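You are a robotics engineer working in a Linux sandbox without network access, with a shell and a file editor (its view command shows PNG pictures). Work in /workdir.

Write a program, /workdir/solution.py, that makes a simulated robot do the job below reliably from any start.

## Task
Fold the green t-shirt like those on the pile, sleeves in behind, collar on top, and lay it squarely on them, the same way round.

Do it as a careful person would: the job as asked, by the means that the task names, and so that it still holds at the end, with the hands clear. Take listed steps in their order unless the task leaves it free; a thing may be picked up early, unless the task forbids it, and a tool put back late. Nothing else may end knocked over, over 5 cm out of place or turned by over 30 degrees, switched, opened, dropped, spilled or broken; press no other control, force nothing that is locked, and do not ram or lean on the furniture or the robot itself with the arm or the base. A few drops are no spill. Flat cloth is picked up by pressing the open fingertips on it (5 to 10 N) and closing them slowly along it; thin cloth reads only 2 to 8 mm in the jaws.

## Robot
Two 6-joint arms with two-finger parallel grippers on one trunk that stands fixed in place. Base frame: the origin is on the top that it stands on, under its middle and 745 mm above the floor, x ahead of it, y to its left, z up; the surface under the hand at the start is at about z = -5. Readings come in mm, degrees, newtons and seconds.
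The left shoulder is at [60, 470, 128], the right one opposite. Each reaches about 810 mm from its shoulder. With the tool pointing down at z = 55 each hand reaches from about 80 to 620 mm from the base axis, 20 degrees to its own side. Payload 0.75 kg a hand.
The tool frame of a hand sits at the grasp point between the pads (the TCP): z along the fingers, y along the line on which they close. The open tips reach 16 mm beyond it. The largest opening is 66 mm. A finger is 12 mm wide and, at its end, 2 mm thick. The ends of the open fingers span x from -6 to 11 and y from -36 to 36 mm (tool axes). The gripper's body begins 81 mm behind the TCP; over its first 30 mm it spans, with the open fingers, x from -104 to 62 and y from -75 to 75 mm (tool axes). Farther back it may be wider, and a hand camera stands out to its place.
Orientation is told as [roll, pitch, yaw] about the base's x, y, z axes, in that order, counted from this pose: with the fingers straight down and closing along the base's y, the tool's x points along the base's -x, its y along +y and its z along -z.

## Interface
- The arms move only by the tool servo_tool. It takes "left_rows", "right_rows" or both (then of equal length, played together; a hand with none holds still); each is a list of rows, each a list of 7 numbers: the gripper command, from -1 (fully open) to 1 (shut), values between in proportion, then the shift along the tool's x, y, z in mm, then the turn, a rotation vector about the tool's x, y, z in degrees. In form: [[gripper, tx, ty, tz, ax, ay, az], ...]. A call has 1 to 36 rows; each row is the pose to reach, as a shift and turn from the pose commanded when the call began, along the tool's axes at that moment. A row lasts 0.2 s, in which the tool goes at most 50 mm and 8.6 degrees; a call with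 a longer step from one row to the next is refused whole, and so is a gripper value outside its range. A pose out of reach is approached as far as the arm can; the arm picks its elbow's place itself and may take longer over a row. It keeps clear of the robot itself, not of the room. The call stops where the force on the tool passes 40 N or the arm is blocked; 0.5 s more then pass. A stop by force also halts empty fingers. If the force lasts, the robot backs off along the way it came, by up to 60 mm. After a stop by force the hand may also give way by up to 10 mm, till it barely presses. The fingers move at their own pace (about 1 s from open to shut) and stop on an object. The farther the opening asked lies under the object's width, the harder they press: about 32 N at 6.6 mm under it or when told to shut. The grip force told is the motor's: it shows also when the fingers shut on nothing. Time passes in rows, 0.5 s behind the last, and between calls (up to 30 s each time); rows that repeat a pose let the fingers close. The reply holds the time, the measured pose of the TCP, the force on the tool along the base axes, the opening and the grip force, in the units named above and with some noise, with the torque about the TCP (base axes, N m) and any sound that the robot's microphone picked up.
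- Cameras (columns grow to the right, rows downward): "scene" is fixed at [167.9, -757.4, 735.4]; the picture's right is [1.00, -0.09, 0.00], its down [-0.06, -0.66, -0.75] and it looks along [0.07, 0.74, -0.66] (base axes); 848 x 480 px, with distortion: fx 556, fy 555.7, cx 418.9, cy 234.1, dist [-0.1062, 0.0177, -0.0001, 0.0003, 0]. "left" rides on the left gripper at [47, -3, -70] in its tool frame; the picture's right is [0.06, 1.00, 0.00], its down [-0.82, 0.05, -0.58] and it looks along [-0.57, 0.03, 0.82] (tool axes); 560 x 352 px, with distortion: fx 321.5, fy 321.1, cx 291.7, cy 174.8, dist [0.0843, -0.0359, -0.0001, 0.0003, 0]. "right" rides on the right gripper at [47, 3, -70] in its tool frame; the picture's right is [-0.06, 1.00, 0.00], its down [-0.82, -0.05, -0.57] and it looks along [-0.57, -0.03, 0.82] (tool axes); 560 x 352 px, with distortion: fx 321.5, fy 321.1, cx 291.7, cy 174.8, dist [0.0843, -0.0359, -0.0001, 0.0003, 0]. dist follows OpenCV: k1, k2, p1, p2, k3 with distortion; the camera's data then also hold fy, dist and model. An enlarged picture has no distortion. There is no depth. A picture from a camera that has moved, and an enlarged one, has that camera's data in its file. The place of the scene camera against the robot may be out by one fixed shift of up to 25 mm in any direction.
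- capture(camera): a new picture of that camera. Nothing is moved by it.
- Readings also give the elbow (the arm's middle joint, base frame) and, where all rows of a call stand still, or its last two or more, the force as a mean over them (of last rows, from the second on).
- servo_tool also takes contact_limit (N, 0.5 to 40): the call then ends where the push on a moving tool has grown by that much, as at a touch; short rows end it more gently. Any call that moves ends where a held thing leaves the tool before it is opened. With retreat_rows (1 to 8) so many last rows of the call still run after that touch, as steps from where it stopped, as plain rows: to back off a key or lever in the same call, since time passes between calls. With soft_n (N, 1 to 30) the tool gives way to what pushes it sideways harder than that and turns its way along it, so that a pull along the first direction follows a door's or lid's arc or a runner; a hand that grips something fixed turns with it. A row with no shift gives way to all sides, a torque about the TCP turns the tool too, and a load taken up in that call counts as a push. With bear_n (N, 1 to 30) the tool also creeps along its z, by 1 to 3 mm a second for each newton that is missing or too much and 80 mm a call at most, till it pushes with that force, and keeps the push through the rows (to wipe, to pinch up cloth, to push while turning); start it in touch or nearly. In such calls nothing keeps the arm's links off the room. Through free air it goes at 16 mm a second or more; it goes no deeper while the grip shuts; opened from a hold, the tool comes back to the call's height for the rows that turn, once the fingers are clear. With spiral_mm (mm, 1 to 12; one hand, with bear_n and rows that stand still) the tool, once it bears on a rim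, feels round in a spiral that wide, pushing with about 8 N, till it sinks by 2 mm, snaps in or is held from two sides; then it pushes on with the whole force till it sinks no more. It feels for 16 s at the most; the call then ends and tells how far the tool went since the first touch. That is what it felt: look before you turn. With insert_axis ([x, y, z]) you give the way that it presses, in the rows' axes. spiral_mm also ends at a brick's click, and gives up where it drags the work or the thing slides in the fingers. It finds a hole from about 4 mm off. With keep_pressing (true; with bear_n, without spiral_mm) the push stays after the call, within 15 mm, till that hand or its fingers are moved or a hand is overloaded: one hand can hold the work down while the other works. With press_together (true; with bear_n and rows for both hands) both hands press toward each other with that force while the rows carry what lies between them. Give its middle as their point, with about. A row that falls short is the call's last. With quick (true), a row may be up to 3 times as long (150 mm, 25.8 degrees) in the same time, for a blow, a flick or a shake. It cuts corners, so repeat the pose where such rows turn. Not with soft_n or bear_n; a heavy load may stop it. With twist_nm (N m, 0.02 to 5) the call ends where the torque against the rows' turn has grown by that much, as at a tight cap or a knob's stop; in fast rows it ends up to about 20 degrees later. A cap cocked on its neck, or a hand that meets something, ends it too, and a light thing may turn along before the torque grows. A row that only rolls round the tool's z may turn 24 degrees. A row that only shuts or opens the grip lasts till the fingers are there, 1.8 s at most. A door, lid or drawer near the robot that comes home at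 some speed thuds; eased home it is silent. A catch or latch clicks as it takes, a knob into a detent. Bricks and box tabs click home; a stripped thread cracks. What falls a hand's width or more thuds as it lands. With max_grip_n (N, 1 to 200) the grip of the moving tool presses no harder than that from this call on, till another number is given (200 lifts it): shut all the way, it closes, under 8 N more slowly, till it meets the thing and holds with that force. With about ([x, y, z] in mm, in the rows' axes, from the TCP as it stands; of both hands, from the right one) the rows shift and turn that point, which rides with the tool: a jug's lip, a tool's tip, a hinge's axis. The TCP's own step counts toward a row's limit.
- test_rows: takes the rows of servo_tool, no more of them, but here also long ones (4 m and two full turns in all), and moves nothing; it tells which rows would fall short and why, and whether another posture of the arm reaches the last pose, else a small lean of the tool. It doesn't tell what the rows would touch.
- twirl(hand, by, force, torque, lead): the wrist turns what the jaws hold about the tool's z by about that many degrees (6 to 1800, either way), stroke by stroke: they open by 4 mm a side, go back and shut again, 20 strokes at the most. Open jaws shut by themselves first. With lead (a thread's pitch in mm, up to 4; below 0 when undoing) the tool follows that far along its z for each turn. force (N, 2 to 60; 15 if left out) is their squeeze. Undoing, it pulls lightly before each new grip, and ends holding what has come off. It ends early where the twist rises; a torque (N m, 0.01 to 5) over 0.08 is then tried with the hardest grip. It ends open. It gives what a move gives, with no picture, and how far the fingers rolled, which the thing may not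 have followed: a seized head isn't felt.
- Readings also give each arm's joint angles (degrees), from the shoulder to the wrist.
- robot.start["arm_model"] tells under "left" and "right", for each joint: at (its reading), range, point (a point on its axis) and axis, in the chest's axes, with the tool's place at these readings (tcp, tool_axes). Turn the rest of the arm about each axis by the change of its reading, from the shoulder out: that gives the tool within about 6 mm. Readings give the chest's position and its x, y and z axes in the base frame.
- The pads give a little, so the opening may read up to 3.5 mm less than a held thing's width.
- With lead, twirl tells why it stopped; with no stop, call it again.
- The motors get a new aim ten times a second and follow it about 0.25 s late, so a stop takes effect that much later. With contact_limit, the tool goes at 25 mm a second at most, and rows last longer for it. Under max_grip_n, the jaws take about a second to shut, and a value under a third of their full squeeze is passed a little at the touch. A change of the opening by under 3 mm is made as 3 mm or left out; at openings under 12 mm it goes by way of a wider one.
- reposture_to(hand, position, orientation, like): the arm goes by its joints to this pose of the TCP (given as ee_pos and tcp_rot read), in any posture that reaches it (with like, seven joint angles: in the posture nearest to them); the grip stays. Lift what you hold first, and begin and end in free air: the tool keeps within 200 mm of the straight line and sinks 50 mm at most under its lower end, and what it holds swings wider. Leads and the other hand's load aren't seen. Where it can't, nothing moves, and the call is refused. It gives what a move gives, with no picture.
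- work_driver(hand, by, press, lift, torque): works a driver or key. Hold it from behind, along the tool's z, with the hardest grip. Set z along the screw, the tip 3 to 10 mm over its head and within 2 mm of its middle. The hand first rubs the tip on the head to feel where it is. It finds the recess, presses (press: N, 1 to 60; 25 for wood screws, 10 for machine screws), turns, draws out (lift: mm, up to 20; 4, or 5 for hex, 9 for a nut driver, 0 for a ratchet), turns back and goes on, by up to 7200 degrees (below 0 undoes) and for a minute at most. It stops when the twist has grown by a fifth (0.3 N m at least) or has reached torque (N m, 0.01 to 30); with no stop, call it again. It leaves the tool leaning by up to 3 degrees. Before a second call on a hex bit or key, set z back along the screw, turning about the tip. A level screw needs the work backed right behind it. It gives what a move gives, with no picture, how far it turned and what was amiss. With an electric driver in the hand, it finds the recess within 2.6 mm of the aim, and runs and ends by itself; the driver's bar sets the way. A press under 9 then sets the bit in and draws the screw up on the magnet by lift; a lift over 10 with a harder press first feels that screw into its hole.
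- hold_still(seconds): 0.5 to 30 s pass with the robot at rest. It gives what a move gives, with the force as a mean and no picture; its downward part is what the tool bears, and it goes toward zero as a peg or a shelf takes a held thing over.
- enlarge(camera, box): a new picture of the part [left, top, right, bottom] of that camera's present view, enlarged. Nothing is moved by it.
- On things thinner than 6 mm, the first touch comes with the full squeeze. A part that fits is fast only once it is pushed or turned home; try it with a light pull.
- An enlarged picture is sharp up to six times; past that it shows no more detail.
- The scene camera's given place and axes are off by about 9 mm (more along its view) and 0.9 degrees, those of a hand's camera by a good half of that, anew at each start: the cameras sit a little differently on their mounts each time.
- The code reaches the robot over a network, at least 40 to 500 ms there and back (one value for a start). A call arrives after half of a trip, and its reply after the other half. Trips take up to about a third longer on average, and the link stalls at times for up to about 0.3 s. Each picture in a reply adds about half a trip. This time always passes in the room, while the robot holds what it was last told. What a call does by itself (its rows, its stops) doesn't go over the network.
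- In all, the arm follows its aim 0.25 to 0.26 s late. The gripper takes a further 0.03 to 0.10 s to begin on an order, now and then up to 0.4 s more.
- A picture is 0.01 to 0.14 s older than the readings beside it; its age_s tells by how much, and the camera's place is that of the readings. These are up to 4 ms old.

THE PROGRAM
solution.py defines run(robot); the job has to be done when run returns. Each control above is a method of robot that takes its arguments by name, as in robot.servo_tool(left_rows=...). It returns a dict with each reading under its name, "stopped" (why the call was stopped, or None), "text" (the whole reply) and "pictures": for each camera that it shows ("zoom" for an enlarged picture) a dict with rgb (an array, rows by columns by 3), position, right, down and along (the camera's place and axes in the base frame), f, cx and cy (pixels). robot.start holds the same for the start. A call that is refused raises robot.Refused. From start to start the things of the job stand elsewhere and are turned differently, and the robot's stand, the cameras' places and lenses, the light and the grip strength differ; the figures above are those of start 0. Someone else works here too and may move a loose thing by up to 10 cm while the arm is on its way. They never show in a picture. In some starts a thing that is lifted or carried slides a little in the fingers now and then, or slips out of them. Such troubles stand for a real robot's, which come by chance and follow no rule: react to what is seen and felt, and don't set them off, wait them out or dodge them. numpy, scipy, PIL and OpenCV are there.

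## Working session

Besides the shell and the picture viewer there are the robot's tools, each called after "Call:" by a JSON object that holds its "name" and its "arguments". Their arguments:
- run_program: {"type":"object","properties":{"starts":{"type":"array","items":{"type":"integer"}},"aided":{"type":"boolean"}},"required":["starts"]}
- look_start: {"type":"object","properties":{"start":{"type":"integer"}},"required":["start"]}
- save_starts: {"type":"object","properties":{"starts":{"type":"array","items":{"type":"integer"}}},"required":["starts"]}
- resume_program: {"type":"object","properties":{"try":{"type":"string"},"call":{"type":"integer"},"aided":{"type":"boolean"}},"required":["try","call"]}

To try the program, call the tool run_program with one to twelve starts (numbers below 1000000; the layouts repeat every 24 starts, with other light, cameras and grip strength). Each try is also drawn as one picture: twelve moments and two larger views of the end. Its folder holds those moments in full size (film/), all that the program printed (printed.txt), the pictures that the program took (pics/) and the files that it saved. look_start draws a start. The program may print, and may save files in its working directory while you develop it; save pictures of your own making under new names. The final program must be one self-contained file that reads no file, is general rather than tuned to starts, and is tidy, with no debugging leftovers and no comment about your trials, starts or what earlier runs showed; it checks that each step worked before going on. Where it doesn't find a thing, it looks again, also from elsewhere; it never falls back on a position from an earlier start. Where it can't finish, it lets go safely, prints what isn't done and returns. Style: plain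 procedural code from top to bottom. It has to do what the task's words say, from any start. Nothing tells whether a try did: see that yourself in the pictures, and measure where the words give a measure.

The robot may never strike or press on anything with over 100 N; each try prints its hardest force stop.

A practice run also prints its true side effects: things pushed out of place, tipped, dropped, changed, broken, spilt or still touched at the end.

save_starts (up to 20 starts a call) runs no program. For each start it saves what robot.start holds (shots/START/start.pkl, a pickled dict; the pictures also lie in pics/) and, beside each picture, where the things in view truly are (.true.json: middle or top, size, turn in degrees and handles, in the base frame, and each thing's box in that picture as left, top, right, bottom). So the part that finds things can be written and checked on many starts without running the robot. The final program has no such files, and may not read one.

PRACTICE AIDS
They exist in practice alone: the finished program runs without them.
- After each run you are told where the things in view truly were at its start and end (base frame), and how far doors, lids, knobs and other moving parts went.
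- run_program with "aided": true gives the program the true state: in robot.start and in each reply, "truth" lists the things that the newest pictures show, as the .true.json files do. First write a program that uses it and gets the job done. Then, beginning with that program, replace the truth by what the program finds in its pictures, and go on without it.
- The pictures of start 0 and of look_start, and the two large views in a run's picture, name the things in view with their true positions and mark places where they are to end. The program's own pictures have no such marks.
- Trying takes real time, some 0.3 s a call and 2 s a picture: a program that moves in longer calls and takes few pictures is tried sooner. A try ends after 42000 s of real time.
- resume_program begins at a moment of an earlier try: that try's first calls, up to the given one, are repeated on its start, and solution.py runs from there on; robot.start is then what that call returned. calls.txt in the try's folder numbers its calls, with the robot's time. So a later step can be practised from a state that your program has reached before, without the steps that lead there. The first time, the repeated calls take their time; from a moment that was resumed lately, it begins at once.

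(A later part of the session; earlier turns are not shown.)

```bash
cd /workdir; mkdir -p src; cat > src/a_head.py <<'EOF'
"""Spread out the crumpled green t-shirt, fold it like those on the pile and lay it on them.

Lengths are in mm and angles in degrees. Places are in the base frame.
"""
import itertools

import cv2
import numpy as np
from scipy import ndimage
from scipy.optimize import least_squares
from scipy.spatial import cKDTree
from scipy.spatial.transform import Rotation

HANDS = ("left", "right")
SIDE = {"left": 1.0, "right": -1.0}
OTHER = {"left": "right", "right": "left"}


class Trouble(Exception):
    """A step could not be done."""


# ---------------------------------------------------------------- geometry

def rot_z(angle):
    c, s = np.cos(np.radians(angle)), np.sin(np.radians(angle))
    return np.array([[c, -s, 0], [s, c, 0], [0, 0, 1.0]])


def rot_y(angle):
    c, s = np.cos(np.radians(angle)), np.sin(np.radians(angle))
    return np.array([[c, 0, s], [0, 1.0, 0], [-s, 0, c]])


def rot_by(vector):
    return cv2.Rodrigues(np.radians(np.asarray(vector, float)))[0]


def turn_of(matrix):
    return Rotation.from_matrix(matrix).as_rotvec(degrees=True)


def norm(v):
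    return np.linalg.norm(v, axis=-1)


def unit(v):
    return np.asarray(v, float) / max(norm(v), 1e-9)


def bearing(v):
    return np.degrees(np.arctan2(v[1], v[0]))


def heading(angle):
    return rot_z(angle)[:2, 0]


def wrap(angle):
    return (angle + 180) % 360 - 180


EOF
cat > src/b_arm.py <<'EOF'
# ---------------------------------------------------------------- arm model

SHOULDER = {hand: np.array([60.0, 470.0 * SIDE[hand], 128.0]) for hand in HANDS}
UPPER_ARM, ELBOW_BEND, FOREARM, TOOL_LENGTH = 305.94, 11.31, 300.0, 199.7
JOINT_RANGE = np.array([[-168, 168], [-98, 66], [24, 168], [-165, 165], [12, 119], [-166, 166]], float)
DOWN = np.diag([-1.0, 1.0, -1.0])
TUCKED = np.array([0.0, -45.0, 120.0, 0.0, 95.0, 0.0])
OPEN, SHUT = 66.0, 0.0
# Balls (x, y, z, radius) that cover the hand, in tool axes, and the robot's mast.
HAND_BALLS = np.array([[0, 25, -55, 25], [0, -25, -55, 25], [0, 48, -102, 32], [0, -48, -102, 32],
                       [38, 0, -92, 28], [-80, 0, -120, 42], [0, 0, -150, 42]], float)
MAST_BALLS = np.array([[0, 0, 25, 55], [0, 0, 80, 40], [-165, 0, 630, 30], [-110, 0, 675, 70]]
                      + [[-155 * t, 0, 90 + 490 * t, 24] for t in np.linspace(0, 1, 16)])
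# What is calibrated for each arm, and how far off each figure is likely to be.
JOINTS, LENS_TURN, LENS_SHIFT, FOOT_TURN, FOOT_SHIFT, FOCUS = (
    slice(0, 6), slice(6, 9), slice(9, 12), slice(12, 15), slice(15, 18), 18)
SPREAD = np.array([1, .2, .4, 2.5, 2, 2.2, .3, .3, .3, 5, 5, 5, .2, .2, .01, 2, 2, 2, .004])

arm = {hand: {"fix": np.zeros(len(SPREAD)), "opening": OPEN} for hand in HANDS}
world = {"table": -5.0, "obstacles": []}
link = {}


def reading(hand, name):
    return np.array(link["reply"][f"{hand}_{name}"], float)


def read_joints(hand):
    mirror = -SIDE[hand]
    return np.delete(reading(hand, "joint angles"), 2) * [mirror, 1, 1, mirror, 1, mirror]


def true_joints(hand):
    return read_joints(hand) + arm[hand]["fix"][JOINTS]


def chain(q):
    """Elbow, wrist, TCP and tool axes of an ideal arm, from its shoulder."""
    swing = rot_z(q[0])
    elbow = (swing @ rot_y(q[1] + ELBOW_BEND))[:, 2] * UPPER_ARM
    forearm = swing @ rot_y(q[1] + q[2])
    wrist = elbow + forearm[:, 2] * FOREARM
    axes = forearm @ rot_z(q[3]) @ rot_y(q[4]) @ rot_z(q[5])
    return elbow, wrist, wrist + axes[:, 2] * TOOL_LENGTH, axes


def tool_pose(hand, q, fix=None):
    fix = arm[hand]["fix"] if fix is None else fix
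    foot = rot_by(fix[FOOT_TURN])
    tcp, axes = chain(q)[2:]
    return SHOULDER[hand] + fix[FOOT_SHIFT] + foot @ tcp, foot @ axes


def solve(hand, tcp, axes):
    """The joint angles that put the tool at a pose, or None."""
    fix = arm[hand]["fix"]
    foot = rot_by(fix[FOOT_TURN])
    axes = foot.T @ axes
    wrist = foot.T @ (tcp - SHOULDER[hand] - fix[FOOT_SHIFT]) - axes[:, 2] * TOOL_LENGTH
    cos = (wrist @ wrist - UPPER_ARM ** 2 - FOREARM ** 2) / (2 * UPPER_ARM * FOREARM)
    if abs(cos) > 1:
        return None
    bend = np.arccos(cos)
    lift = np.arccos(wrist[2] / norm(wrist)) - np.arctan2(FOREARM * np.sin(bend), UPPER_ARM + FOREARM * cos)
    q = [bearing(wrist), np.degrees(lift) - ELBOW_BEND, np.degrees(bend) + ELBOW_BEND]
    rest = (rot_z(q[0]) @ rot_y(q[1] + q[2])).T @ axes
    q = np.array(q + [bearing(rest[:, 2]), np.degrees(np.arccos(np.clip(rest[2, 2], -1, 1))),
                      bearing([-rest[2, 0], rest[2, 1]])])
    return q if np.all((q >= JOINT_RANGE[:, 0]) & (q <= JOINT_RANGE[:, 1])) else None


def arm_balls(hand, q):
    elbow, wrist, tcp, axes = chain(q)
    t = np.linspace(0, 1, 7)[:, None]
    middles = np.vstack([[0, 0, -85], [-130, 0, -110], elbow * t[:-1], elbow + (wrist - elbow) * t,
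                         tcp + HAND_BALLS[:, :3] @ axes.T])
    radii = np.r_[80, 65, 55, 35, 35, 35, 35, 45, 55, 45, 35, 35, 42, 42, 42, HAND_BALLS[:, 3]]
    return np.c_[middles + SHOULDER[hand], radii]


def gap(a, b):
    return (norm(a[:, None, :3] - b[None, :, :3]) - a[:, None, 3] - b[None, :, 3]).min()


def clearance(hand, q, other=None):
    """The least distance from the arm to the mast, its own foot, the room and the other arm."""
    balls = arm_balls(hand, q)
    moving = balls[4:]
    height = moving[:, 2] - world["table"]
    gaps = [gap(moving, MAST_BALLS), gap(balls[14:], balls[:5]), (height - moving[:, 3]).min()]
    if other is not None:
        gaps.append(gap(moving, arm_balls(OTHER[hand], other)))
    for distance, top in world["obstacles"]:
        gaps.append((np.hypot(at(distance, moving), np.maximum(height - top, 0)) - moving[:, 3]).min())
    return min(gaps)


EOF
cat > src/c_move.py <<'EOF'
# ---------------------------------------------------------------- moving

def settle_aim(hand, q):
    """Give the arm an absolute aim close to where it is, from which later rows count."""
    motors = q - arm[hand]["fix"][JOINTS]
    tcp, axes = chain(motors)[2:]
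    link["reply"] = link["robot"].reposture_to(
        hand=hand, position=(tcp + SHOULDER[hand]).tolist(), like=reading(hand, "joint angles").tolist(),
        orientation=Rotation.from_matrix(axes @ DOWN).as_euler("xyz", degrees=True).tolist())
    arm[hand].update(aim=(tcp, axes), q=q, unsure=False)
    log_reply("sync", [hand])  #DBG


def drive(paths, **options):
    """Play rows of (joint angles, opening) for one or both hands. True if all of them were reached."""
    count = max(len(path) for path in paths.values())
    paths = {hand: path + [path[-1]] * (count - len(path)) for hand, path in paths.items()}
    for first in range(0, count, 36):
        rows, began = {}, {hand: arm[hand]["aim"] for hand in paths}
        for hand, path in paths.items():
            origin, frame = began[hand]
            rows[f"{hand}_rows"] = []
            for q, opening in path[first:first + 36]:
                tcp, axes = chain(q - arm[hand]["fix"][JOINTS])[2:]
                row = np.r_[1 - 2 * opening / OPEN, frame.T @ (tcp - origin), turn_of(frame.T @ axes)]
                rows[f"{hand}_rows"].append(row.tolist())
                arm[hand].update(aim=(tcp, axes), q=q, opening=opening)
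        reply = link["reply"] = link["robot"].servo_tool(**rows, **options)
        log_reply("drive", list(paths))  #DBG
        if reply["stopped"] or "out of reach" in reply["text"]:
            for hand in paths:
                arm[hand].update(aim=chain(read_joints(hand))[2:], q=true_joints(hand), unsure=True)
            return False
    return True


def joint_steps(begin, end, pace=1.0):
    """Postures from one to another, so close together that each makes a row."""
    for count in itertools.count(max(1, int(np.abs(end - begin).max() / (10 * pace)))):
        steps = np.linspace(begin, end, count + 1)
        poses = [chain(q)[2:] for q in steps]
        if all(norm(a[0] - b[0]) < 42 * pace and norm(turn_of(a[1].T @ b[1])) < 7.5 * pace
               for a, b in zip(poses, poses[1:])):
            return list(steps[1:])


def route(hand, goal):
    """Postures by which the empty hand gets to a goal without touching anything, or None."""
    begin, other = arm[hand]["q"], arm[OTHER[hand]]["q"]
    margin = min(15, clearance(hand, begin, other) - 3, clearance(hand, goal, other) - 3)

    def drawn_in(q, share):
        return np.r_[q[0], (q + (TUCKED - q) * share)[1:5], q[5]]

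    for share in (0, 0.25, 0.5, 0.75, 1):
        stops = [begin, drawn_in(begin, share), drawn_in(goal, share), goal] if share else [begin, goal]
        if all(clearance(hand, q, other) > margin and tool_pose(hand, q)[0][2] > lowest
               for lowest in [min(world["table"] + 110, *(tool_pose(hand, q)[0][2] - 8 for q in (begin, goal)))]
               for a, b in zip(stops, stops[1:]) for q in np.linspace(a, b, 2 + int(np.abs(b - a).max() / 5))):
            return stops
    return None


def go_to(hand, goal, opening=OPEN):
    """Move an empty hand through free air."""
    if arm[hand]["unsure"]:
        settle_aim(hand, true_joints(hand))
    stops = route(hand, goal)
    if stops is None and arm[OTHER[hand]]["opening"] > SHUT and not is_tucked(OTHER[hand]):
        tuck(OTHER[hand])
        stops = route(hand, goal)
    if stops is None:
        return False
    path = []
    for a, b in zip(stops, stops[1:]):
        path += joint_steps(a, b, pace=2.0) + [b]
    return drive({hand: [(q, opening) for q in path + [goal]]}, quick=True)


def is_tucked(hand):
    return np.abs(arm[hand]["q"] - TUCKED)[1:5].max() < 5


def tuck(hand):
    """Draw an arm in over its own foot, out of the other's way and view."""
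    q = arm[hand]["q"]
    if not is_tucked(hand):
        goal = np.r_[q[0], TUCKED[1:5], q[5]]
        drive({hand: [(step, OPEN) for step in joint_steps(q, goal, pace=2.0)]}, quick=True)


EOF
cat > src/d_cam.py <<'EOF'
# ---------------------------------------------------------------- cameras

CELL, EXTENT = 2.0, 900.0
AXIS = np.arange(-EXTENT, EXTENT, CELL, dtype=np.float32)
GRID = np.stack(np.meshgrid(AXIS, AXIS, indexing="ij"), axis=-1)


def at(grid, points):
    """The values of a map of the table at some places."""
    index = np.clip(np.rint((np.asarray(points)[..., :2] + EXTENT) / CELL).astype(int), 0, len(AXIS) - 1)
    return grid[index[..., 0], index[..., 1]]


def distance_to(mask):
    return cv2.distanceTransform((~mask).astype(np.uint8), cv2.DIST_L2, 5) * CELL


def above(points, height=0.0):
    """Places on the map, raised to a height over the table."""
    points = np.asarray(points, float)[..., :2]
    z = np.broadcast_to(world["table"] + height, points.shape[:-1])
    return np.concatenate([points, z[..., None]], axis=-1)


def camera_axes(picture):
    return np.c_[picture["right"], picture["down"], picture["along"]]


def camera_pose(picture, fix=None):
    """Where the hand's camera truly was for a picture."""
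    hand, q = picture["hand"], picture["joints"]
    fix = arm[hand]["fix"] if fix is None else fix
    read_tcp, read_axes = chain(q)[2:]
    tcp, axes = tool_pose(hand, q + fix[JOINTS], fix)
    change = axes @ read_axes.T
    place = tcp + change @ (picture["position"] - SHOULDER[hand] - read_tcp) + axes @ fix[LENS_SHIFT]
    return place, change @ camera_axes(picture) @ rot_by(fix[LENS_TURN])


def project(picture, points, fix=None):
    """Pixels (column, row) at which points show; far outside the picture for those out of view."""
    fix = arm[picture["hand"]]["fix"] if fix is None else fix
    place, axes = camera_pose(picture, fix)
    local = (points - place) @ axes
    flat = local[..., :2] / np.maximum(local[..., 2:], 1.0)
    r2 = np.minimum((flat ** 2).sum(axis=-1, keepdims=True), 1.5)
    flat = flat * (1 + picture["dist"][0] * r2 + picture["dist"][1] * r2 ** 2) * (1 + fix[FOCUS])
    return flat * [picture["f"], picture["fy"]] + [picture["cx"], picture["cy"]]


def back_project(picture, pixels, height):
    """Where the rays through some pixels meet a level over the table."""
    lens = np.array([[picture["f"], 0, picture["cx"]], [0, picture["fy"], picture["cy"]], [0, 0, 1]])
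    flat = cv2.undistortPoints(np.asarray(pixels, float)[None], lens, np.asarray(picture["dist"]))[:, 0]
    place, axes = camera_pose(picture)
    rays = np.c_[flat, np.ones(len(flat))] @ axes.T
    return place + rays * (world["table"] + height - place[2]) / rays[:, 2:]


def sample(image, pixels):
    return cv2.remap(image, pixels.astype(np.float32), None, cv2.INTER_LINEAR)


def take_picture(hand):
    picture = dict(link["robot"].capture(camera=hand)["pictures"][hand], hand=hand, joints=read_joints(hand))
    picture["robot"] = np.vstack([MAST_BALLS, arm_balls(hand, true_joints(hand))[:11],
                                  arm_balls(OTHER[hand], true_joints(OTHER[hand]))])
    log_picture(picture)  #DBG
    return picture


def viewing_posture(hand, eye, target, roll=None):
    """A clear posture in which the camera looks at a target from a place, or from as near it as it gets."""
    offset, mount = arm[hand]["mount"]
    home = SHOULDER[hand] + np.r_[unit((target - SHOULDER[hand])[:2]) * 300, 250]
    for share in np.linspace(0, 0.8, 9):
        place = eye + (home - eye) * share
        along = unit(target - place)
        found = []
        for turn in range(0, 360, 15):
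            right = unit(np.cross(np.r_[heading(turn), 0], along))
            axes = np.c_[right, np.cross(along, right), along] @ mount.T
            q = solve(hand, place - axes @ offset, axes)
            if q is not None and q[4] > 25 and abs(q[3]) < 100 and clearance(hand, q) > 30:
                cost = norm(q - arm[hand]["q"]) if roll is None else abs(q[5] - roll)
                found.append((cost, q))
        if found:
            return min(found, key=lambda item: item[0])[1]
    return None


def look_from(hand, eye, target, roll=None):
    """A list with the picture from that place, or an empty one if the hand cannot get there."""
    q = viewing_posture(hand, eye, target, roll)
    return [take_picture(hand)] if q is not None and go_to(hand, q) else []


def greenness(rgb):
    soft = cv2.GaussianBlur(rgb.astype(np.float32), (0, 0), 0.8) + 8
    return np.log(soft[..., 1] / np.maximum(soft[..., 0], soft[..., 2]))


def find_eggs(picture):
    """Pixels of the three eggs of the print (orange, white, blue), or None."""
    rgb = picture["rgb"]
    green = greenness(rgb)
    if (green > 0.12).sum() < 300:
        return None
    red = cv2.GaussianBlur(rgb[..., 0].astype(np.float32), (0, 0), 0.8)
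    cloth = np.percentile(red[green > 0.12], 40)
    for contrast in (1.6, 1.4, 1.9):
        light = (red > cloth * contrast + 8).astype(np.uint8)
        count, labels, stats, middles = cv2.connectedComponentsWithStats(light)
        outside = cv2.dilate(light, np.ones((3, 3))) == 0
        ovals = []
        for i in np.flatnonzero((stats[:, 4] > 60) & (stats[:, 4] < 9000)):
            blob = labels == i
            ring = (cv2.dilate(blob.astype(np.uint8), np.ones((7, 7))) > 0) & outside
            ellipse = 4 * np.pi * np.sqrt(abs(np.linalg.det(np.cov(np.argwhere(blob).T))))
            cut = blob[[0, -1]].any() or blob[:, [0, -1]].any()
            if not cut and ring.any() and (green[ring] > 0.05).mean() > 0.93 and stats[i, 4] > 0.975 * ellipse:
                colour = rgb[blob].mean(axis=0)
                ovals.append((stats[i, 4], colour[2] / colour[0], middles[i]))
        ovals = sorted(ovals, key=lambda oval: -oval[0])[:3]
        if len(ovals) == 3 and ovals[2][0] > 0.5 * ovals[0][0]:
            eggs = np.array([oval[2] for oval in sorted(ovals, key=lambda oval: oval[1])])
            span = norm(eggs[0] - eggs[2])
            if norm(eggs[0] + eggs[2] - 2 * eggs[1]) < 0.25 * span and 1.4 < span / np.sqrt(ovals[1][0]) < 3.6:
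                return eggs
    return None


EOF
cat > src/e_survey.py <<'EOF'
# ---------------------------------------------------------------- survey and calibration

EGG_HEIGHT = 35.5  # of the print on the pile, over the table


def wake_up(robot):
    link.update(robot=robot, reply=robot.start)
    world["obstacles"] = [(distance_to(np.abs(GRID[..., 0]) > 460), 2000), (np.zeros(GRID.shape[:2]), 150)]
    for hand in HANDS:
        picture = robot.start["pictures"][hand]
        tcp, axes = tool_pose(hand, read_joints(hand))
        arm[hand]["mount"] = axes.T @ (picture["position"] - tcp), axes.T @ camera_axes(picture)
    for hand in HANDS:
        settle_aim(hand, true_joints(hand))
    for hand in HANDS:
        tuck(hand)


def look_around():
    """Pictures of the table all round the robot's middle."""
    pictures = []
    for hand in HANDS:
        for swing in (10, 40, 70, 100, 130, 160):
            out = heading(-SIDE[hand] * swing)
            foot = SHOULDER[hand][:2]
            reach = 330 if 60 < swing < 120 else 470
            pictures += look_from(hand, above(foot + 260 * out, 540), above(foot + reach * out), 160)
        tuck(hand)
    return pictures


def calibrate(near):
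    """Find the errors of both arms and their cameras from many views of the print on the pile."""
    pictures = []
    for hand in HANDS:
        toward = bearing(SHOULDER[hand] - near)
        for swing, slant, distance, roll in ((0, 10, 450, 160), (50, 35, 300, 130), (-50, 35, 420, 90),
                                             (0, 35, 260, 40), (20, 25, 400, 0), (70, 30, 380, -50),
                                             (-60, 30, 280, -90), (0, 40, 450, -130), (120, 15, 300, -160)):
            eye = near + distance * (rot_z(toward + swing) @ rot_y(slant))[:, 2]
            pictures += look_from(hand, eye, near, roll)
        tuck(hand)
    views = [(picture, eggs) for picture in pictures for eggs in [find_eggs(picture)] if eggs is not None]
    return pictures, fit_arms(views)


def fit_arms(views):
    size = len(SPREAD)

    def misfit(x):
        fix = dict(zip(HANDS, x[:2 * size].reshape(2, size) * SPREAD))
        errors = [project(picture, x[2 * size:].reshape(3, 3), fix[picture["hand"]]) - eggs for picture, eggs in views]
        errors = np.ravel(errors) / 0.25
        return np.r_[errors / (1 + (errors / 3) ** 2) ** 0.25, x[:2 * size]]

    eggs = np.median([back_project(picture, eggs, EGG_HEIGHT) for picture, eggs in views], axis=0)
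    fit = least_squares(misfit, np.r_[np.zeros(2 * size), eggs.ravel()], max_nfev=60)
    errors = np.abs(fit.fun[:-2 * size]).reshape(len(views), -1).mean(axis=1)
    log("calib", [p["hand"][0] for p, _ in views], errors, fit.x, fit.nfev)  #DBG
    for hand, fix in zip(HANDS, fit.x[:2 * size].reshape(2, size) * SPREAD):
        arm[hand]["q"] = arm[hand]["q"] + (fix - arm[hand]["fix"])[JOINTS]
        arm[hand]["fix"] = fix
    eggs = fit.x[2 * size:].reshape(3, 3)
    world["table"] = eggs[:, 2].mean() - EGG_HEIGHT
    return eggs


EOF
cat > dev/dbg.py <<'EOF'
import os, pickle, time, copy
np.set_printoptions(precision=1, suppress=True, linewidth=200)
IN_RUN = "_start" in os.getcwd() or "/runs/" in os.getcwd()
START = int("".join(itertools.takewhile(str.isdigit, os.getcwd().split("start")[-1]))) if IN_RUN else -1
DBG = {"n": 0, "t": time.time(), "calls": 0}
def log(*a):
    if IN_RUN:
        with open("log.txt", "a") as f: print(*a, file=f)
    else: print(*a)
def truth(name="green t-shirt"):
    ts = [x for x in DBG.get("truth") or [] if x["name"] == name]
    return max(ts, key=lambda x: x["centre"][2]) if ts else None
def log_reply(tag, hands):
    r = link["reply"]; now = time.time()
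    import sys
    tag = sys._getframe(2).f_code.co_name
    extra = [l for l in r["text"].split("\n") if not l.startswith(("time_s", "left_", "right_", "chest", "left joints", "right joints"))]
    for h in hands:
        p = tool_pose(h, arm[h]["q"])[0]; m = tool_pose(h, true_joints(h))[0]
        log(f"  #{DBG['calls']} {tag} t={r['time_s']:.1f} {h[0]} {p} err {m-p} F {r[h+'_wrist_force']} w {r[h+'_width']} g {r[h+'_gripper_force']} real {now-DBG['t']:.0f}")
        with open("joints.txt", "a") as f: print(DBG["calls"], tag, h, *np.round(np.r_[arm[h]["q"], true_joints(h)], 2), file=f)
    if extra: log("   >>", extra)
    DBG["t"] = now
def log_picture(p):
    DBG["n"] += 1; p["id"] = DBG["n"]; p["truth"] = DBG.get("truth")
    pickle.dump(p, open(f"p{DBG['n']:03d}.pkl", "wb"))
def save_state(name, **extra):
    if not IN_RUN: return
    def slim(v):
        if isinstance(v, dict): return v["id"] if "rgb" in v and "id" in v else {k: slim(x) for k, x in v.items()}
        if isinstance(v, list): return [slim(x) for x in v]
        return v
    import gzip
    pickle.dump(dict(arm=arm, world=world, calls=DBG["calls"], time=link["reply"]["time_s"], truth=DBG.get("truth"), **slim(extra)), gzip.open(f"state_{DBG['calls']:03d}_{name}.pkz", "wb", 1))
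    log(f"STATE {name} call {DBG['calls']} t={link['reply']['time_s']} pic {DBG['n']} {time.strftime('%H:%M:%S')}", {k: v for k, v in (truth() or {}).items() if k in ("own_corners", "neck", "lies_open", "top_z")})
class Spy:
    def __init__(self, robot): self._r = robot; DBG["truth"] = robot.start.get("truth")
    def __getattr__(self, k):
        v = getattr(self._r, k)
        if k in ("start", "Refused"): return v
        def f(**kw):
            DBG["calls"] += 1
            r = v(**kw)
            if r.get("truth"): DBG["truth"] = r["truth"]
            return r
        return f


EOF
cat > dev/e3.py <<'EOF'
def run(robot):
    robot=Spy(robot)
    wake_up(robot)
    pictures=look_around()
    seen=[back_project(p,e,EGG_HEIGHT)[1] for p in pictures for e in [find_eggs(p)] if e is not None]
    log("seen",seen)
    cal,eggs=calibrate(np.median(seen,axis=0))
    log("eggs",eggs,world["table"],truth("folded green t-shirt"))
    DBG["truth"]=robot.start["truth"]
    c=np.array(truth()["centre"]); hand="left" if c[1]>0 else "right"
    heap=[]
    for d in ((0,0),(90,0),(0,90),(-90,0),(0,-90)):
        heap+=look_from(hand,above(c[:2]+d,330),above(c,20))
    save_state("survey",around=pictures,cal=cal,heap=heap,eggs=eggs)
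EOF
cat > dev/build.sh <<'EOF'
#!/bin/bash
# usage: build.sh [experiment file] ; with 'final' strips debugging
cd /workdir
if [ "$1" = final ]; then cat src/*.py | grep -v '#DBG' > solution.py
else cat src/a_*.py dev/dbg.py $(ls src/*.py | grep -v src/a_) $1 > solution.py; fi
cat src/a_*.py dev/dbg.py $(ls src/*.py | grep -v src/a_) > dev/sol.py
python3 -m py_compile solution.py; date
EOF
chmod +x dev/build.sh; dev/build.sh dev/e3.py
```

```text
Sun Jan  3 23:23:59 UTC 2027
```

Call:
{"name": "run_program", "arguments": {"starts": [3,23], "aided": true}}

```text
start 3: the program crashed; ended at 75 s after 59 calls; force stops 0; side effects: none; picture: runs/007_start3/film.png
truly, at the start (base frame, mm): green t-shirt middle [84.0, -240.0, 19.0], its own corners (two of the hem, then the upper outer ends) [[126.0, -204.0, 1.0], [81.0, -247.0, -1.0], [36.0, -189.0, -1.0], [157.0, -339.0, -1.0]], the middle of its top edge [49.0, -286.0, 0.0], 22% lying open
truly, at the end (base frame, mm): green t-shirt middle [84.0, -240.0, 19.0], its own corners (two of the hem, then the upper outer ends) [[126.0, -204.0, 1.0], [81.0, -247.0, -1.0], [36.0, -189.0, -1.0], [157.0, -339.0, -1.0]], the middle of its top edge [49.0, -286.0, 0.0], 22% lying open; folded green t-shirt middle [42.0, 224.0, 29.0], turned 112.0 degrees; folded green t-shirt middle [39.0, 227.0, 8.0], turned 110.0 degrees
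Traceback (most recent call last):
  File "solution.py", line 504, in run
    cal,eggs=calibrate(np.median(seen,axis=0))
             ~~~~~~~~~^^^^^^^^^^^^^^^^^^^^^^^^
  File "solution.py", line 471, in calibrate
    pictures += look_from(hand, eye, near, roll)
                ~~~~~~~~~^^^^^^^^^^^^^^^^^^^^^^^
  File "solution.py", line 393, in look_from
    return [take_picture(hand)] if q is not None and go_to(hand, q) else []
                                                     ~~~~~^^^^^^^^^
  File "solution.py", line 274, in go_to
    settle_aim(hand, true_joints(hand))
    ~~~~~~~~~~^^^^^^^^^^^^^^^^^^^^^^^^^
  File "solution.py", line 214, in settle_aim
    link["reply"] = link["robot"].reposture_to(
                    ~~~~~~~~~~~~~~~~~~~~~~~~~~^
  File "solution.py", line 105, in f
    r = v(**kw)
Refused: it found no way there; nothing moved

start 23: the program crashed; ended at 54 s after 40 calls; force stops 0; side effects: none; picture: runs/007_start23/film.png
truly, at the start (base frame, mm): green t-shirt middle [-11.0, 150.0, 12.0], its own corners (two of the hem, then the upper outer ends) [[-66.0, 151.0, -6.0], [-5.0, 153.0, -8.0], [-9.0, 80.0, -8.0], [1.0, 272.0, -8.0]], the middle of its top edge [46.0, 161.0, -7.0], 22% lying open; washing basket middle [326.0, -312.0, 56.0], turned -91.0 degrees; porch cactus middle [466.0, 700.0, 71.0], turned -95.0 degrees
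truly, at the end (base frame, mm): green t-shirt middle [-11.0, 150.0, 12.0], its own corners (two of the hem, then the upper outer ends) [[-66.0, 151.0, -6.0], [-5.0, 153.0, -8.0], [-9.0, 80.0, -8.0], [1.0, 272.0, -8.0]], the middle of its top edge [46.0, 161.0, -7.0], 22% lying open; folded green t-shirt middle [-43.0, -234.0, 22.0], turned -65.0 degrees; folded green t-shirt middle [-42.0, -246.0, 1.0], turned -68.0 degrees
Traceback (most recent call last):
  File "solution.py", line 504, in run
    cal,eggs=calibrate(np.median(seen,axis=0))
             ~~~~~~~~~^^^^^^^^^^^^^^^^^^^^^^^^
  File "solution.py", line 471, in calibrate
    pictures += look_from(hand, eye, near, roll)
                ~~~~~~~~~^^^^^^^^^^^^^^^^^^^^^^^
  File "solution.py", line 393, in look_from
    return [take_picture(hand)] if q is not None and go_to(hand, q) else []
                                                     ~~~~~^^^^^^^^^
  File "solution.py", line 274, in go_to
    settle_aim(hand, true_joints(hand))
    ~~~~~~~~~~^^^^^^^^^^^^^^^^^^^^^^^^^
  File "solution.py", line 214, in settle_aim
    link["reply"] = link["robot"].reposture_to(
                    ~~~~~~~~~~~~~~~~~~~~~~~~~~^
  File "solution.py", line 105, in f
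    r = v(**kw)
Refused: it found no way there; nothing moved
```

```bash
cd /workdir; for s in 3 23; do head -12 runs/007_start$s/log.txt | cut -c1-150; grep -B1 '>>' runs/007_start$s/log.txt | tail -6| cut -c1-420; tail -3 runs/007_start$s/joints.txt; done
```

```text
  #1 wake_up t=0.8 l [394.8 471.8 201.8] err [ 0.4 -0.3 -1.8] F [0.3, -0.4, 1.2] w 65.9 g 0.0 real 1
  #2 wake_up t=1.7 r [ 260.5 -387.1  347. ] err [ 0.2 -0.3 -0.4] F [0.6, 1.3, 3.5] w 65.9 g 0.0 real 1
  #3 tuck t=2.9 l [214.7 470.8 263.5] err [ 1.3 -0.5 -1. ] F [0.8, -1.9, 2.6] w 65.9 g 0.0 real 1
  #4 tuck t=4.0 r [ 203.2 -411.3  263.5] err [1.7 0.3 0.7] F [1.0, -0.1, 2.3] w 65.9 g 0.0 real 1
  #5 go_to t=7.7 l [346.1 418.9 457.3] err [ 1.7 -0.9 -8.2] F [-1.5, -1.5, -2.7] w 65.9 g 0.1 real 3
  #7 go_to t=9.6 l [282.2 282.7 457.3] err [ 3.6 -2.4 -7.8] F [1.2, 0.6, -1.4] w 65.9 g 0.1 real 2
  #9 go_to t=11.2 l [152.3 214.9 452.2] err [ 1.6 -2.6 -5.5] F [1.4, 2.8, -5.1] w 65.9 g 0.1 real 1
  #11 go_to t=13.2 l [ 12.4 203.  452.2] err [ 0.4 -3.  -5.6] F [0.6, -0.2, -2.5] w 65.9 g 0.0 real 2
  #13 go_to t=15.2 l [-127.3  247.8  457.3] err [ 0.2 -4.4 -3.9] F [-1.4, -1.9, 3.4] w 65.9 g 0.1 real 2
  #15 go_to t=20.4 l [-212.2  371.1  456.9] err [-1.2 -0.6 -4.3] F [1.6, 3.5, -6.4] w 65.9 g 0.1 real 4
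  #17 tuck t=22.1 l [-48.3 359.5 263.5] err [-2.6  0.8  3. ] F [-0.7, -1.1, 2.6] w 65.9 g 0.1 real 2
  #18 go_to t=25.3 r [ 347.  -418.8  455.6] err [-0.2 -0.9 -8.1] F [-1.8, 1.8, -5.8] w 65.9 g 0.0 real 2
--
  #56 go_to t=73.2 r [112.3  89.7 204.6] err [-162.5  -99.1  139.1] F [0.1, -0.5, 0.8] w 65.9 g 0.0 real 1
   >> ["right hand out of reach, approached as far as the arm can: row 1 (row 1: the arm would meet the robot's body; short by 44.0 mm and 12.0 degrees)"]
--
  #58 go_to t=74.9 r [159.6 107.2 315.8] err [-210.  -115.7   24.6] F [1.3, 0.4, 2.1] w 65.9 g 0.0 real 1
   >> ["right hand out of reach, approached as far as the arm can: row 1 (row 1: the arm would meet the robot's body; short by 52.0 mm and 5.0 degrees)"]
56 go_to right 70.78 24.75 72.97 48.33 64.72 40.91 98.2 2.2 72.6 13.3 71.1 138.6
57 go_to right 98.2 2.2 72.6 13.3 71.1 138.6 98.2 2.5 72.7 13.3 71.1 138.6
58 go_to right 67.57 19.82 64.93 48.98 58.32 107.6 98.2 2.5 72.7 13.3 71.1 138.6
  #1 wake_up t=0.8 l [313.5 463.7 267.6] err [ 0.6 -0.  -0.4] F [0.4, 0.4, 2.3] w 66.0 g 0.1 real 1
  #2 wake_up t=1.6 r [287.5   9.  210. ] err [  0.8   0.3 -11.7] F [-2.4, -4.8, -1.4] w 66.0 g 0.0 real 1
  #3 tuck t=2.6 l [214.7 465.9 263.5] err [ 1.3  1.1 -0.4] F [0.7, -1.1, 2.2] w 66.0 g 0.0 real 1
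  #4 tuck t=4.4 r [ 126.4 -330.2  263.5] err [ 0.9  4.4 -0.9] F [-0.7, 0.9, 2.5] w 66.0 g 0.0 real 1
  #5 go_to t=8.0 l [345.7 419.2 457.6] err [ 0.3 -1.9 -9.6] F [-2.8, 1.0, -5.5] w 66.0 g 0.0 real 2
  #7 go_to t=9.7 l [282.  283.1 457.6] err [ 2.1 -0.3 -7.8] F [0.8, -0.6, -1.3] w 66.0 g 0.0 real 2
  #9 go_to t=11.2 l [152.3 215.3 452.6] err [ 2.5 -0.6 -3.2] F [0.8, 2.4, -5.8] w 66.0 g 0.2 real 2
  #11 go_to t=12.8 l [ 12.6 203.3 452.6] err [ 1.9 -3.3 -2.7] F [-1.6, -3.5, 5.2] w 66.0 g 0.2 real 2
  #13 go_to t=14.7 l [-126.9  248.   457.6] err [-0.4 -3.8 -4.3] F [-1.7, -2.3, 4.9] w 66.0 g 0.1 real 2
  #15 go_to t=19.6 l [-212.2  370.9  457.4] err [-0.9 -0.9 -6.5] F [2.8, 3.8, -6.4] w 66.0 g 0.0 real 4
  #17 tuck t=21.1 l [-48.3 359.5 263.5] err [-1.4  1.2 -1.4] F [-1.5, -0.3, 2.8] w 66.0 g 0.0 real 1
  #18 go_to t=24.1 r [ 347.4 -418.5  456. ] err [-0.1  1.  -5.6] F [-3.5, 0.9, -5.2] w 66.0 g 0.1 real 2
--
  #37 go_to t=51.8 l [-30.2  35.4 281.7] err [ 10.3 -20.7  -7.9] F [0.6, -7.1, 2.0] w 66.0 g 0.0 real 2
   >> ["left hand out of reach, approached as far as the arm can: row 9 (row 9: the arm would meet the robot's body; short by 18.0 mm and 10.0 degrees)"]
--
  #39 go_to t=53.4 l [-52.6  22.4 322. ] err [ 23.6  -9.3 -45.9] F [2.3, -7.2, 1.9] w 66.0 g 0.0 real 1
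   >> ["left hand out of reach, approached as far as the arm can: row 1 (row 1: the arm would meet the robot's body; short by 11.0 mm and 4.0 degrees)"]
37 go_to left -83.41 -0.42 94.04 -48.48 68.84 -29.43 -82.5 3.0 91.4 -48.6 67.7 -39.1
38 go_to left -82.5 3.0 91.4 -48.6 67.7 -39.1 -82.5 3.3 91.5 -48.4 67.8 -38.9
39 go_to left -87.56 -5.81 98.08 -54.42 54.1 -60.08 -83.8 1.8 93.4 -50.1 64.1 -45.1
```

```bash
cd /workdir; cat > dev/e4.py <<'EOF'
def run(robot):
    robot=Spy(robot)
    wake_up(robot)
    rng=np.random.default_rng(START); out=[]; t0=time.time()
    while time.time()-t0<150:
        hand=HANDS[rng.integers(2)]; s=SIDE[hand]
        if rng.random()<0.7: p=np.array([rng.uniform(-450,200),s*rng.uniform(-250,120),rng.uniform(10,550) if rng.random()<.5 else rng.uniform(10,80)])
        else: p=np.r_[SHOULDER[hand][:2]+heading(-s*rng.uniform(-20,160))*rng.uniform(80,200),rng.uniform(8,60)]
        az=bearing(p-SHOULDER[hand])
        R=rot_z(az+rng.normal(0,20))@rot_y(-rng.uniform(-35,70))@rot_z(rng.uniform(-160,160))@DOWN
        q=solve(hand,p,R)
        if q is None: continue
        q0=arm[hand]["q"]; mid=np.r_[np.clip(q[0]+rng.choice([-35,0,35]),-165,165),q0[1:5],q[5]]
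        m2=np.r_[mid[0],q[1:]]
        qs=list(np.linspace(q0,mid,9)[1:])+list(np.linspace(mid,m2,13)[1:])+list(np.linspace(m2,q,16)[1:])
        o,F=arm[hand]["aim"]
        rows=[np.r_[-1,F.T@(chain(x)[2]-o),turn_of(F.T@chain(x)[3])].tolist() for x in qs]
        try: r=robot.test_rows(**{hand+"_rows":rows})
        except robot.Refused as e: log(e); continue
        out.append((hand,qs,r["text"]))
    pickle.dump(out,open("tests.pkl","wb"))
EOF
dev/build.sh dev/e4.py
```

```text
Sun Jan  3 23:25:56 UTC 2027
```

Call:
{"name": "run_program", "arguments": {"starts": [3,12,15,18]}}

```text
start 3: the program ran to its end; ended at 73 s after 440 calls; force stops 0; side effects: none; picture: runs/008_start3/film.png
truly, at the start (base frame, mm): green t-shirt middle [84.0, -240.0, 19.0], its own corners (two of the hem, then the upper outer ends) [[126.0, -204.0, 1.0], [81.0, -247.0, -1.0], [36.0, -189.0, -1.0], [157.0, -339.0, -1.0]], the middle of its top edge [49.0, -286.0, 0.0], 22% lying open
truly, at the end (base frame, mm): green t-shirt middle [84.0, -240.0, 19.0], its own corners (two of the hem, then the upper outer ends) [[126.0, -204.0, 1.0], [81.0, -247.0, -1.0], [36.0, -189.0, -1.0], [157.0, -339.0, -1.0]], the middle of its top edge [49.0, -286.0, 0.0], 22% lying open; folded green t-shirt middle [42.0, 224.0, 29.0], turned 112.0 degrees; folded green t-shirt middle [39.0, 227.0, 8.0], turned 110.0 degrees

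start 12: the program ran to its end; ended at 94 s after 436 calls; force stops 0; side effects: none; picture: runs/008_start12/film.png
truly, at the start (base frame, mm): green t-shirt middle [68.0, -156.0, 16.0], its own corners (two of the hem, then the upper outer ends) [[118.0, -133.0, -3.0], [63.0, -161.0, -4.0], [36.0, -93.0, -5.0], [110.0, -271.0, -4.0]], the middle of its top edge [21.0, -190.0, -4.0], 22% lying open
truly, at the end (base frame, mm): green t-shirt middle [68.0, -156.0, 16.0], its own corners (two of the hem, then the upper outer ends) [[118.0, -133.0, -3.0], [63.0, -161.0, -4.0], [36.0, -93.0, -5.0], [110.0, -271.0, -4.0]], the middle of its top edge [21.0, -190.0, -4.0], 22% lying open; folded green t-shirt middle [-56.0, 216.0, 25.0], turned 129.0 degrees

start 15: the program ran to its end; ended at 51 s after 506 calls; force stops 0; side effects: none; picture: runs/008_start15/film.png
truly, at the start (base frame, mm): green t-shirt middle [90.0, -145.0, 12.0], its own corners (two of the hem, then the upper outer ends) [[130.0, -106.0, -6.0], [88.0, -151.0, -8.0], [39.0, -97.0, -8.0], [169.0, -239.0, -8.0]], the middle of its top edge [58.0, -193.0, -8.0], 22% lying open
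truly, at the end (base frame, mm): green t-shirt middle [90.0, -145.0, 12.0], its own corners (two of the hem, then the upper outer ends) [[130.0, -106.0, -6.0], [88.0, -151.0, -8.0], [39.0, -97.0, -8.0], [169.0, -239.0, -8.0]], the middle of its top edge [58.0, -193.0, -8.0], 22% lying open; folded green t-shirt middle [56.0, 200.0, 22.0], turned 111.0 degrees; folded green t-shirt middle [53.0, 203.0, 1.0], turned 108.0 degrees

start 18: the program ran to its end; ended at 37 s after 587 calls; force stops 0; side effects: none; picture: runs/008_start18/film.png
truly, at the start (base frame, mm): green t-shirt middle [139.0, -250.0, 16.0], its own corners (two of the hem, then the upper outer ends) [[183.0, -216.0, -3.0], [136.0, -257.0, -4.0], [93.0, -197.0, -5.0], [208.0, -352.0, -5.0]], the middle of its top edge [103.0, -295.0, -4.0], 22% lying open
truly, at the end (base frame, mm): green t-shirt middle [139.0, -250.0, 16.0], its own corners (two of the hem, then the upper outer ends) [[183.0, -216.0, -3.0], [136.0, -257.0, -4.0], [93.0, -197.0, -5.0], [208.0, -352.0, -5.0]], the middle of its top edge [103.0, -295.0, -4.0], 22% lying open
```

```bash
cd /workdir; python3 - <<'EOF'
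import pickle,glob
T=sum([pickle.load(open(f,'rb')) for f in glob.glob('runs/008*/tests.pkl')],[])
print(len(T))
for t in T[:8]: print(t[2][:330])
EOF
```

```text
1953
left hand would fall short: row 6, 7, 8, 9, 10, 11, 12, 13, 14, 15, 16, 17, 18, 19, 20, 21, 22, 23, 24, 25, 26, 27, 28, 29, 30, 31, 32, 33, 34, 35 (row 6: joint 6 at its end (1 is at the shoulder); short by 14.0 mm and 87.0 degrees; no clear posture reaches the last pose from here; it does with the tool turned by [-1.0, -8.0, 13
left hand would fall short: row 30, 31, 32, 33, 34, 35 (row 30: the arm would meet the robot's body; short by 11.0 mm and 1.0 degrees; another posture of the arm reaches the last pose)
right hand would fall short: row 15, 16, 17, 18, 19, 20, 21, 22, 23, 24, 25, 26, 27, 28, 29, 30, 31, 32, 33, 34, 35 (row 15: the arm would meet the robot's body; short by 5.0 mm and 0.0 degrees; no clear posture reaches the last pose from here; it does with the tool turned by [14.0, 6.0, 1.0] degrees about the base axes)
right hand would fall short: row 7, 8, 9, 10, 11, 12, 13, 14, 15, 16, 17, 18, 19, 20, 21, 22, 23, 24, 25, 26, 27, 28, 29, 30, 31, 32, 33, 34, 35 (row 7: joint 6 at its end (1 is at the shoulder); short by 6.0 mm and 70.0 degrees; no clear posture reaches the last pose from here)
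every row is in reach
left hand would fall short: row 29, 30, 31, 32, 33, 34, 35 (row 29: the arm would meet the robot's body; short by 29.0 mm and 2.0 degrees; another posture of the arm reaches the last pose)
left hand would fall short: row 20, 21, 22, 23, 24, 25, 26, 27, 28, 29, 30, 31, 32, 33, 34, 35 (row 20: the arm would meet the robot's body; short by 7.0 mm and 0.0 degrees; no clear posture reaches the last pose from here; it does with the tool turned by [14.0, 4.0, -3.0] degrees about the base axes)
every row is in reach
```

```bash
cd /workdir; cat > dev/coll.py <<'EOF'
import sys; sys.path.insert(0,'/workdir/dev')
from sol import *
import glob,re
T=sum([pickle.load(open(f,'rb')) for f in glob.glob('/workdir/runs/008*/tests.pkl')],[])
D=[]
for hand,qs,text in T:
    m=re.search(r'short: row (\d+).*?\(row (\d+): ([^;]*); short by ([\d.]+) mm and ([\d.]+)',text)
    n=int(m[1])-1 if m else len(qs)
    for q in qs[max(7,n-4):n]: D.append((hand,q,0,0))
    if m and 'body' in m[3] and m[1]==m[2]: D.append((hand,qs[n],1,float(m[4])))
y=np.array([d[2] for d in D]); short=np.array([d[3] for d in D])
if __name__=="__main__":
    print(len(D),y.sum())
    G=np.array([[gap(b[4:],MAST_BALLS),gap(b[14:],b[:5])] for h,q,*_ in D for b in [arm_balls(h,q)]])
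    P=np.array([tool_pose(h,q)[0] for h,q,*_ in D])
    near=np.abs(P[:,1])<200
    for nm,sel,k in (('mast',near,0),('foot',~near,1)):
        print(nm,'bad',np.percentile(G[sel&(y==1),k],[1,10,50,90,99]),'ok',np.percentile(G[sel&(y==0),k],[0,1,10,50]))
    # free-space picture: all ball centres of good poses
    im=np.full((800,1800,3),255,np.uint8)
    for (h,q,bad,_) in D:
        if bad: continue
        b=arm_balls(h,q); tcp=tool_pose(h,q)[0]
        for c,col in [(tcp,(0,0,255))]+[(c,(255,0,0)) for c in b[10:15]]+[(c,(0,160,0)) for c in b[15:]]:
            if abs(c[1])<30: cv2.circle(im,(int(c[0]+450),int(780-c[2])),1,col,-1)
            if c[2]<250: cv2.circle(im,(int(c[0]+1300),int(650-c[1]*SIDE[h])),1,col,-1)
    for c in MAST_BALLS: cv2.circle(im,(int(c[0]+450),int(780-c[2])),int(c[3]),(0,0,0),1)
    cv2.circle(im,(1300,650),55,(0,0,0),1); cv2.rectangle(im,(1300-165,650-365),(1460,650-575),(0,0,0))
    cv2.imwrite('/workdir/v/m.png',cv2.resize(im,None,fx=.7,fy=.7,interpolation=cv2.INTER_AREA))
EOF
python3 dev/coll.py
```

```text
6905 890
mast bad [-39.1 -30.4 -15.8   7.5  44.6] ok [-22.7 -14.1   4.2  50.9]
foot bad [-16.4   5.5  34.3  57.2 403.5] ok [-18.   11.7  35.3  66.7]
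```

View /workdir/v/m.png

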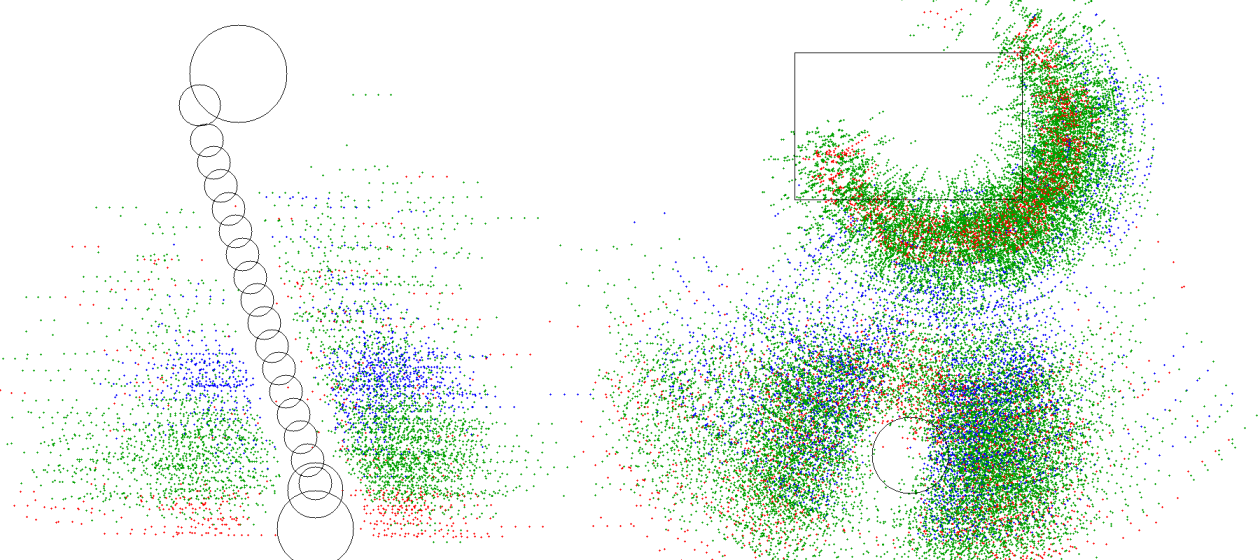

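```bash
cd /workdir; cat > dev/coll2.py <<'EOF'
import sys; sys.path.insert(0,'/workdir/dev')
from coll import *
from scipy.optimize import minimize
C=[chain(q) for h,q,*_ in D]; SH=np.array([SHOULDER[h] for h,*_ in D])
EL,WR,TC=[np.array([c[i] for c in C])+SH for i in range(3)]; AX=np.array([c[3] for c in C])
def seg(P,a,b):
    t=np.clip(((P-a)*(b-a)).sum(-1,keepdims=True)/((b-a)**2).sum(-1,keepdims=True),0,1); return norm(P-a-t*(b-a))
def gaps(x):
    H=x[:40].reshape(10,4); rf=x[40:47]; m=x[47:]
    t=np.linspace(0,1,7)[None,:,None]
    P=np.concatenate([EL[:,None]+(WR-EL)[:,None]*t,TC[:,None]+np.einsum('nij,kj->nki',AX,H[:,:3])],1); r=np.r_[rf,H[:,3]]
    g1=seg(P,np.array([m[0],0,90]),np.array([m[1],0,580]))-20-r
    g2=norm(P-[0,0,m[2]])-m[3]-r
    L=P-SH[:,None]+[0,0,128]
    g3=norm(np.maximum(np.abs(L-[m[4],0,0])-m[5:8],0))-r
    g4=seg(L,np.array([0,0,0.]),np.array([0,0,m[8]]))-m[9]-r
    g5=seg(P,SH[:,None],EL[:,None])-m[10]-r; g5[:,:6]=999
    g6=norm(L-[m[11],0,m[12]])-m[13]-r
    return np.stack([g1,g2,g3,g4,g5,g6],-1)
x0=np.r_[HAND_BALLS.ravel(),[-115,0,-150,30],[0,33,5,10],[0,-33,5,10],[55,45,30,30,35,35,35],0,-155,10,58,-62,162,103,15,50,65,30,-130,18,60]
g0=gaps(x0).min((1,2)); ok=(g0<120)&~((y==1)&(short>40))
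def loss(x):
    g=gaps(x).min((1,2))[ok]; s=np.where(y[ok]==1,1,-1)
    return (np.where(s>0,3,1)*np.minimum(np.logaddexp(0,s*g/3),8)).sum()+0.004*((x-x0)**2).sum()
r=minimize(loss,x0,method='L-BFGS-B',options=dict(maxiter=45,eps=.3)); x=r.x
print(r.fun); print(x[:40].reshape(10,4),x[40:47],x[47:])
G=gaps(x); g=G.min((1,2))
print('bad',np.percentile(g[ok&(y==1)],[50,90,97,99,100]),'ok',np.percentile(g[y==0],[0,1,10]))
print(np.bincount(G.min(1).argmin(1)[y==1]))
for i in np.flatnonzero((y==1)&(g>15))[:8]: print(D[i][0],D[i][1],TC[i],g[i].round(),short[i])
EOF
python3 dev/coll2.py
```

```text
1360.9670725268822
[[  -0.6   39.4  -48.4   30.9]
 [  -0.2  -36.9  -49.4   32.3]
 [  -7.7   57.9  -93.9   24.4]
 [   2.2  -42.   -77.3   36. ]
 [  41.3   -0.5  -95.5   22.1]
 [ -87.7   -2.1 -118.3   29.2]
 [  -7.5   -1.6 -148.4   28.3]
 [ -97.9    0.7 -140.3    3.3]
 [   3.7   34.2   -2.9   14.1]
 [   2.5  -36.2   -1.6   11.1]] [55.  45.  30.  30.  36.7 34.9 27.1] [   5.7 -161.6   34.5   51.8  -68.5  155.5   75.1   33.2   38.   116.5   34.5 -148.6   42.9   75.7]
bad [ -9.3  -0.6   4.4   6.5 101.9] ok [-28.7  -7.2   5. ]
[386  92   0 360   0  52]
left [-129.4   -0.3  123.7   78.6   54.6   13. ] [-62.8  68.9 172.5] 31.0 27.0
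left [-49.1 -10.1 144.7   3.7  59.8 128.9] [180.2 348.2  30.2] 18.0 6.0
left [-133.4   13.4  118.9   99.7   46.6  -16.9] [-157.2   31.8  130. ] 102.0 27.0
right [  32.6    9.1  132.6   -3.8   71.7 -146.2] [ 221.  -381.9   12.7] 48.0 4.0
left [-126.2    0.1   94.2   27.1   60.4   51.8] [-139.9   63.2  243.6] 46.0 34.0
left [ -96.1    1.6  143.8 -157.8   22.8 -128.9] [-11.8  72.9  68.8] 16.0 41.0
right [ 127.5    6.5  139.2 -134.    56.2   35.7] [-101.1  -63.8  144.2] 67.0 34.0
right [  92.9   21.6  142.4 -141.    56.5   40.2] [144.2 -61.3  26.6] 53.0 52.0
```

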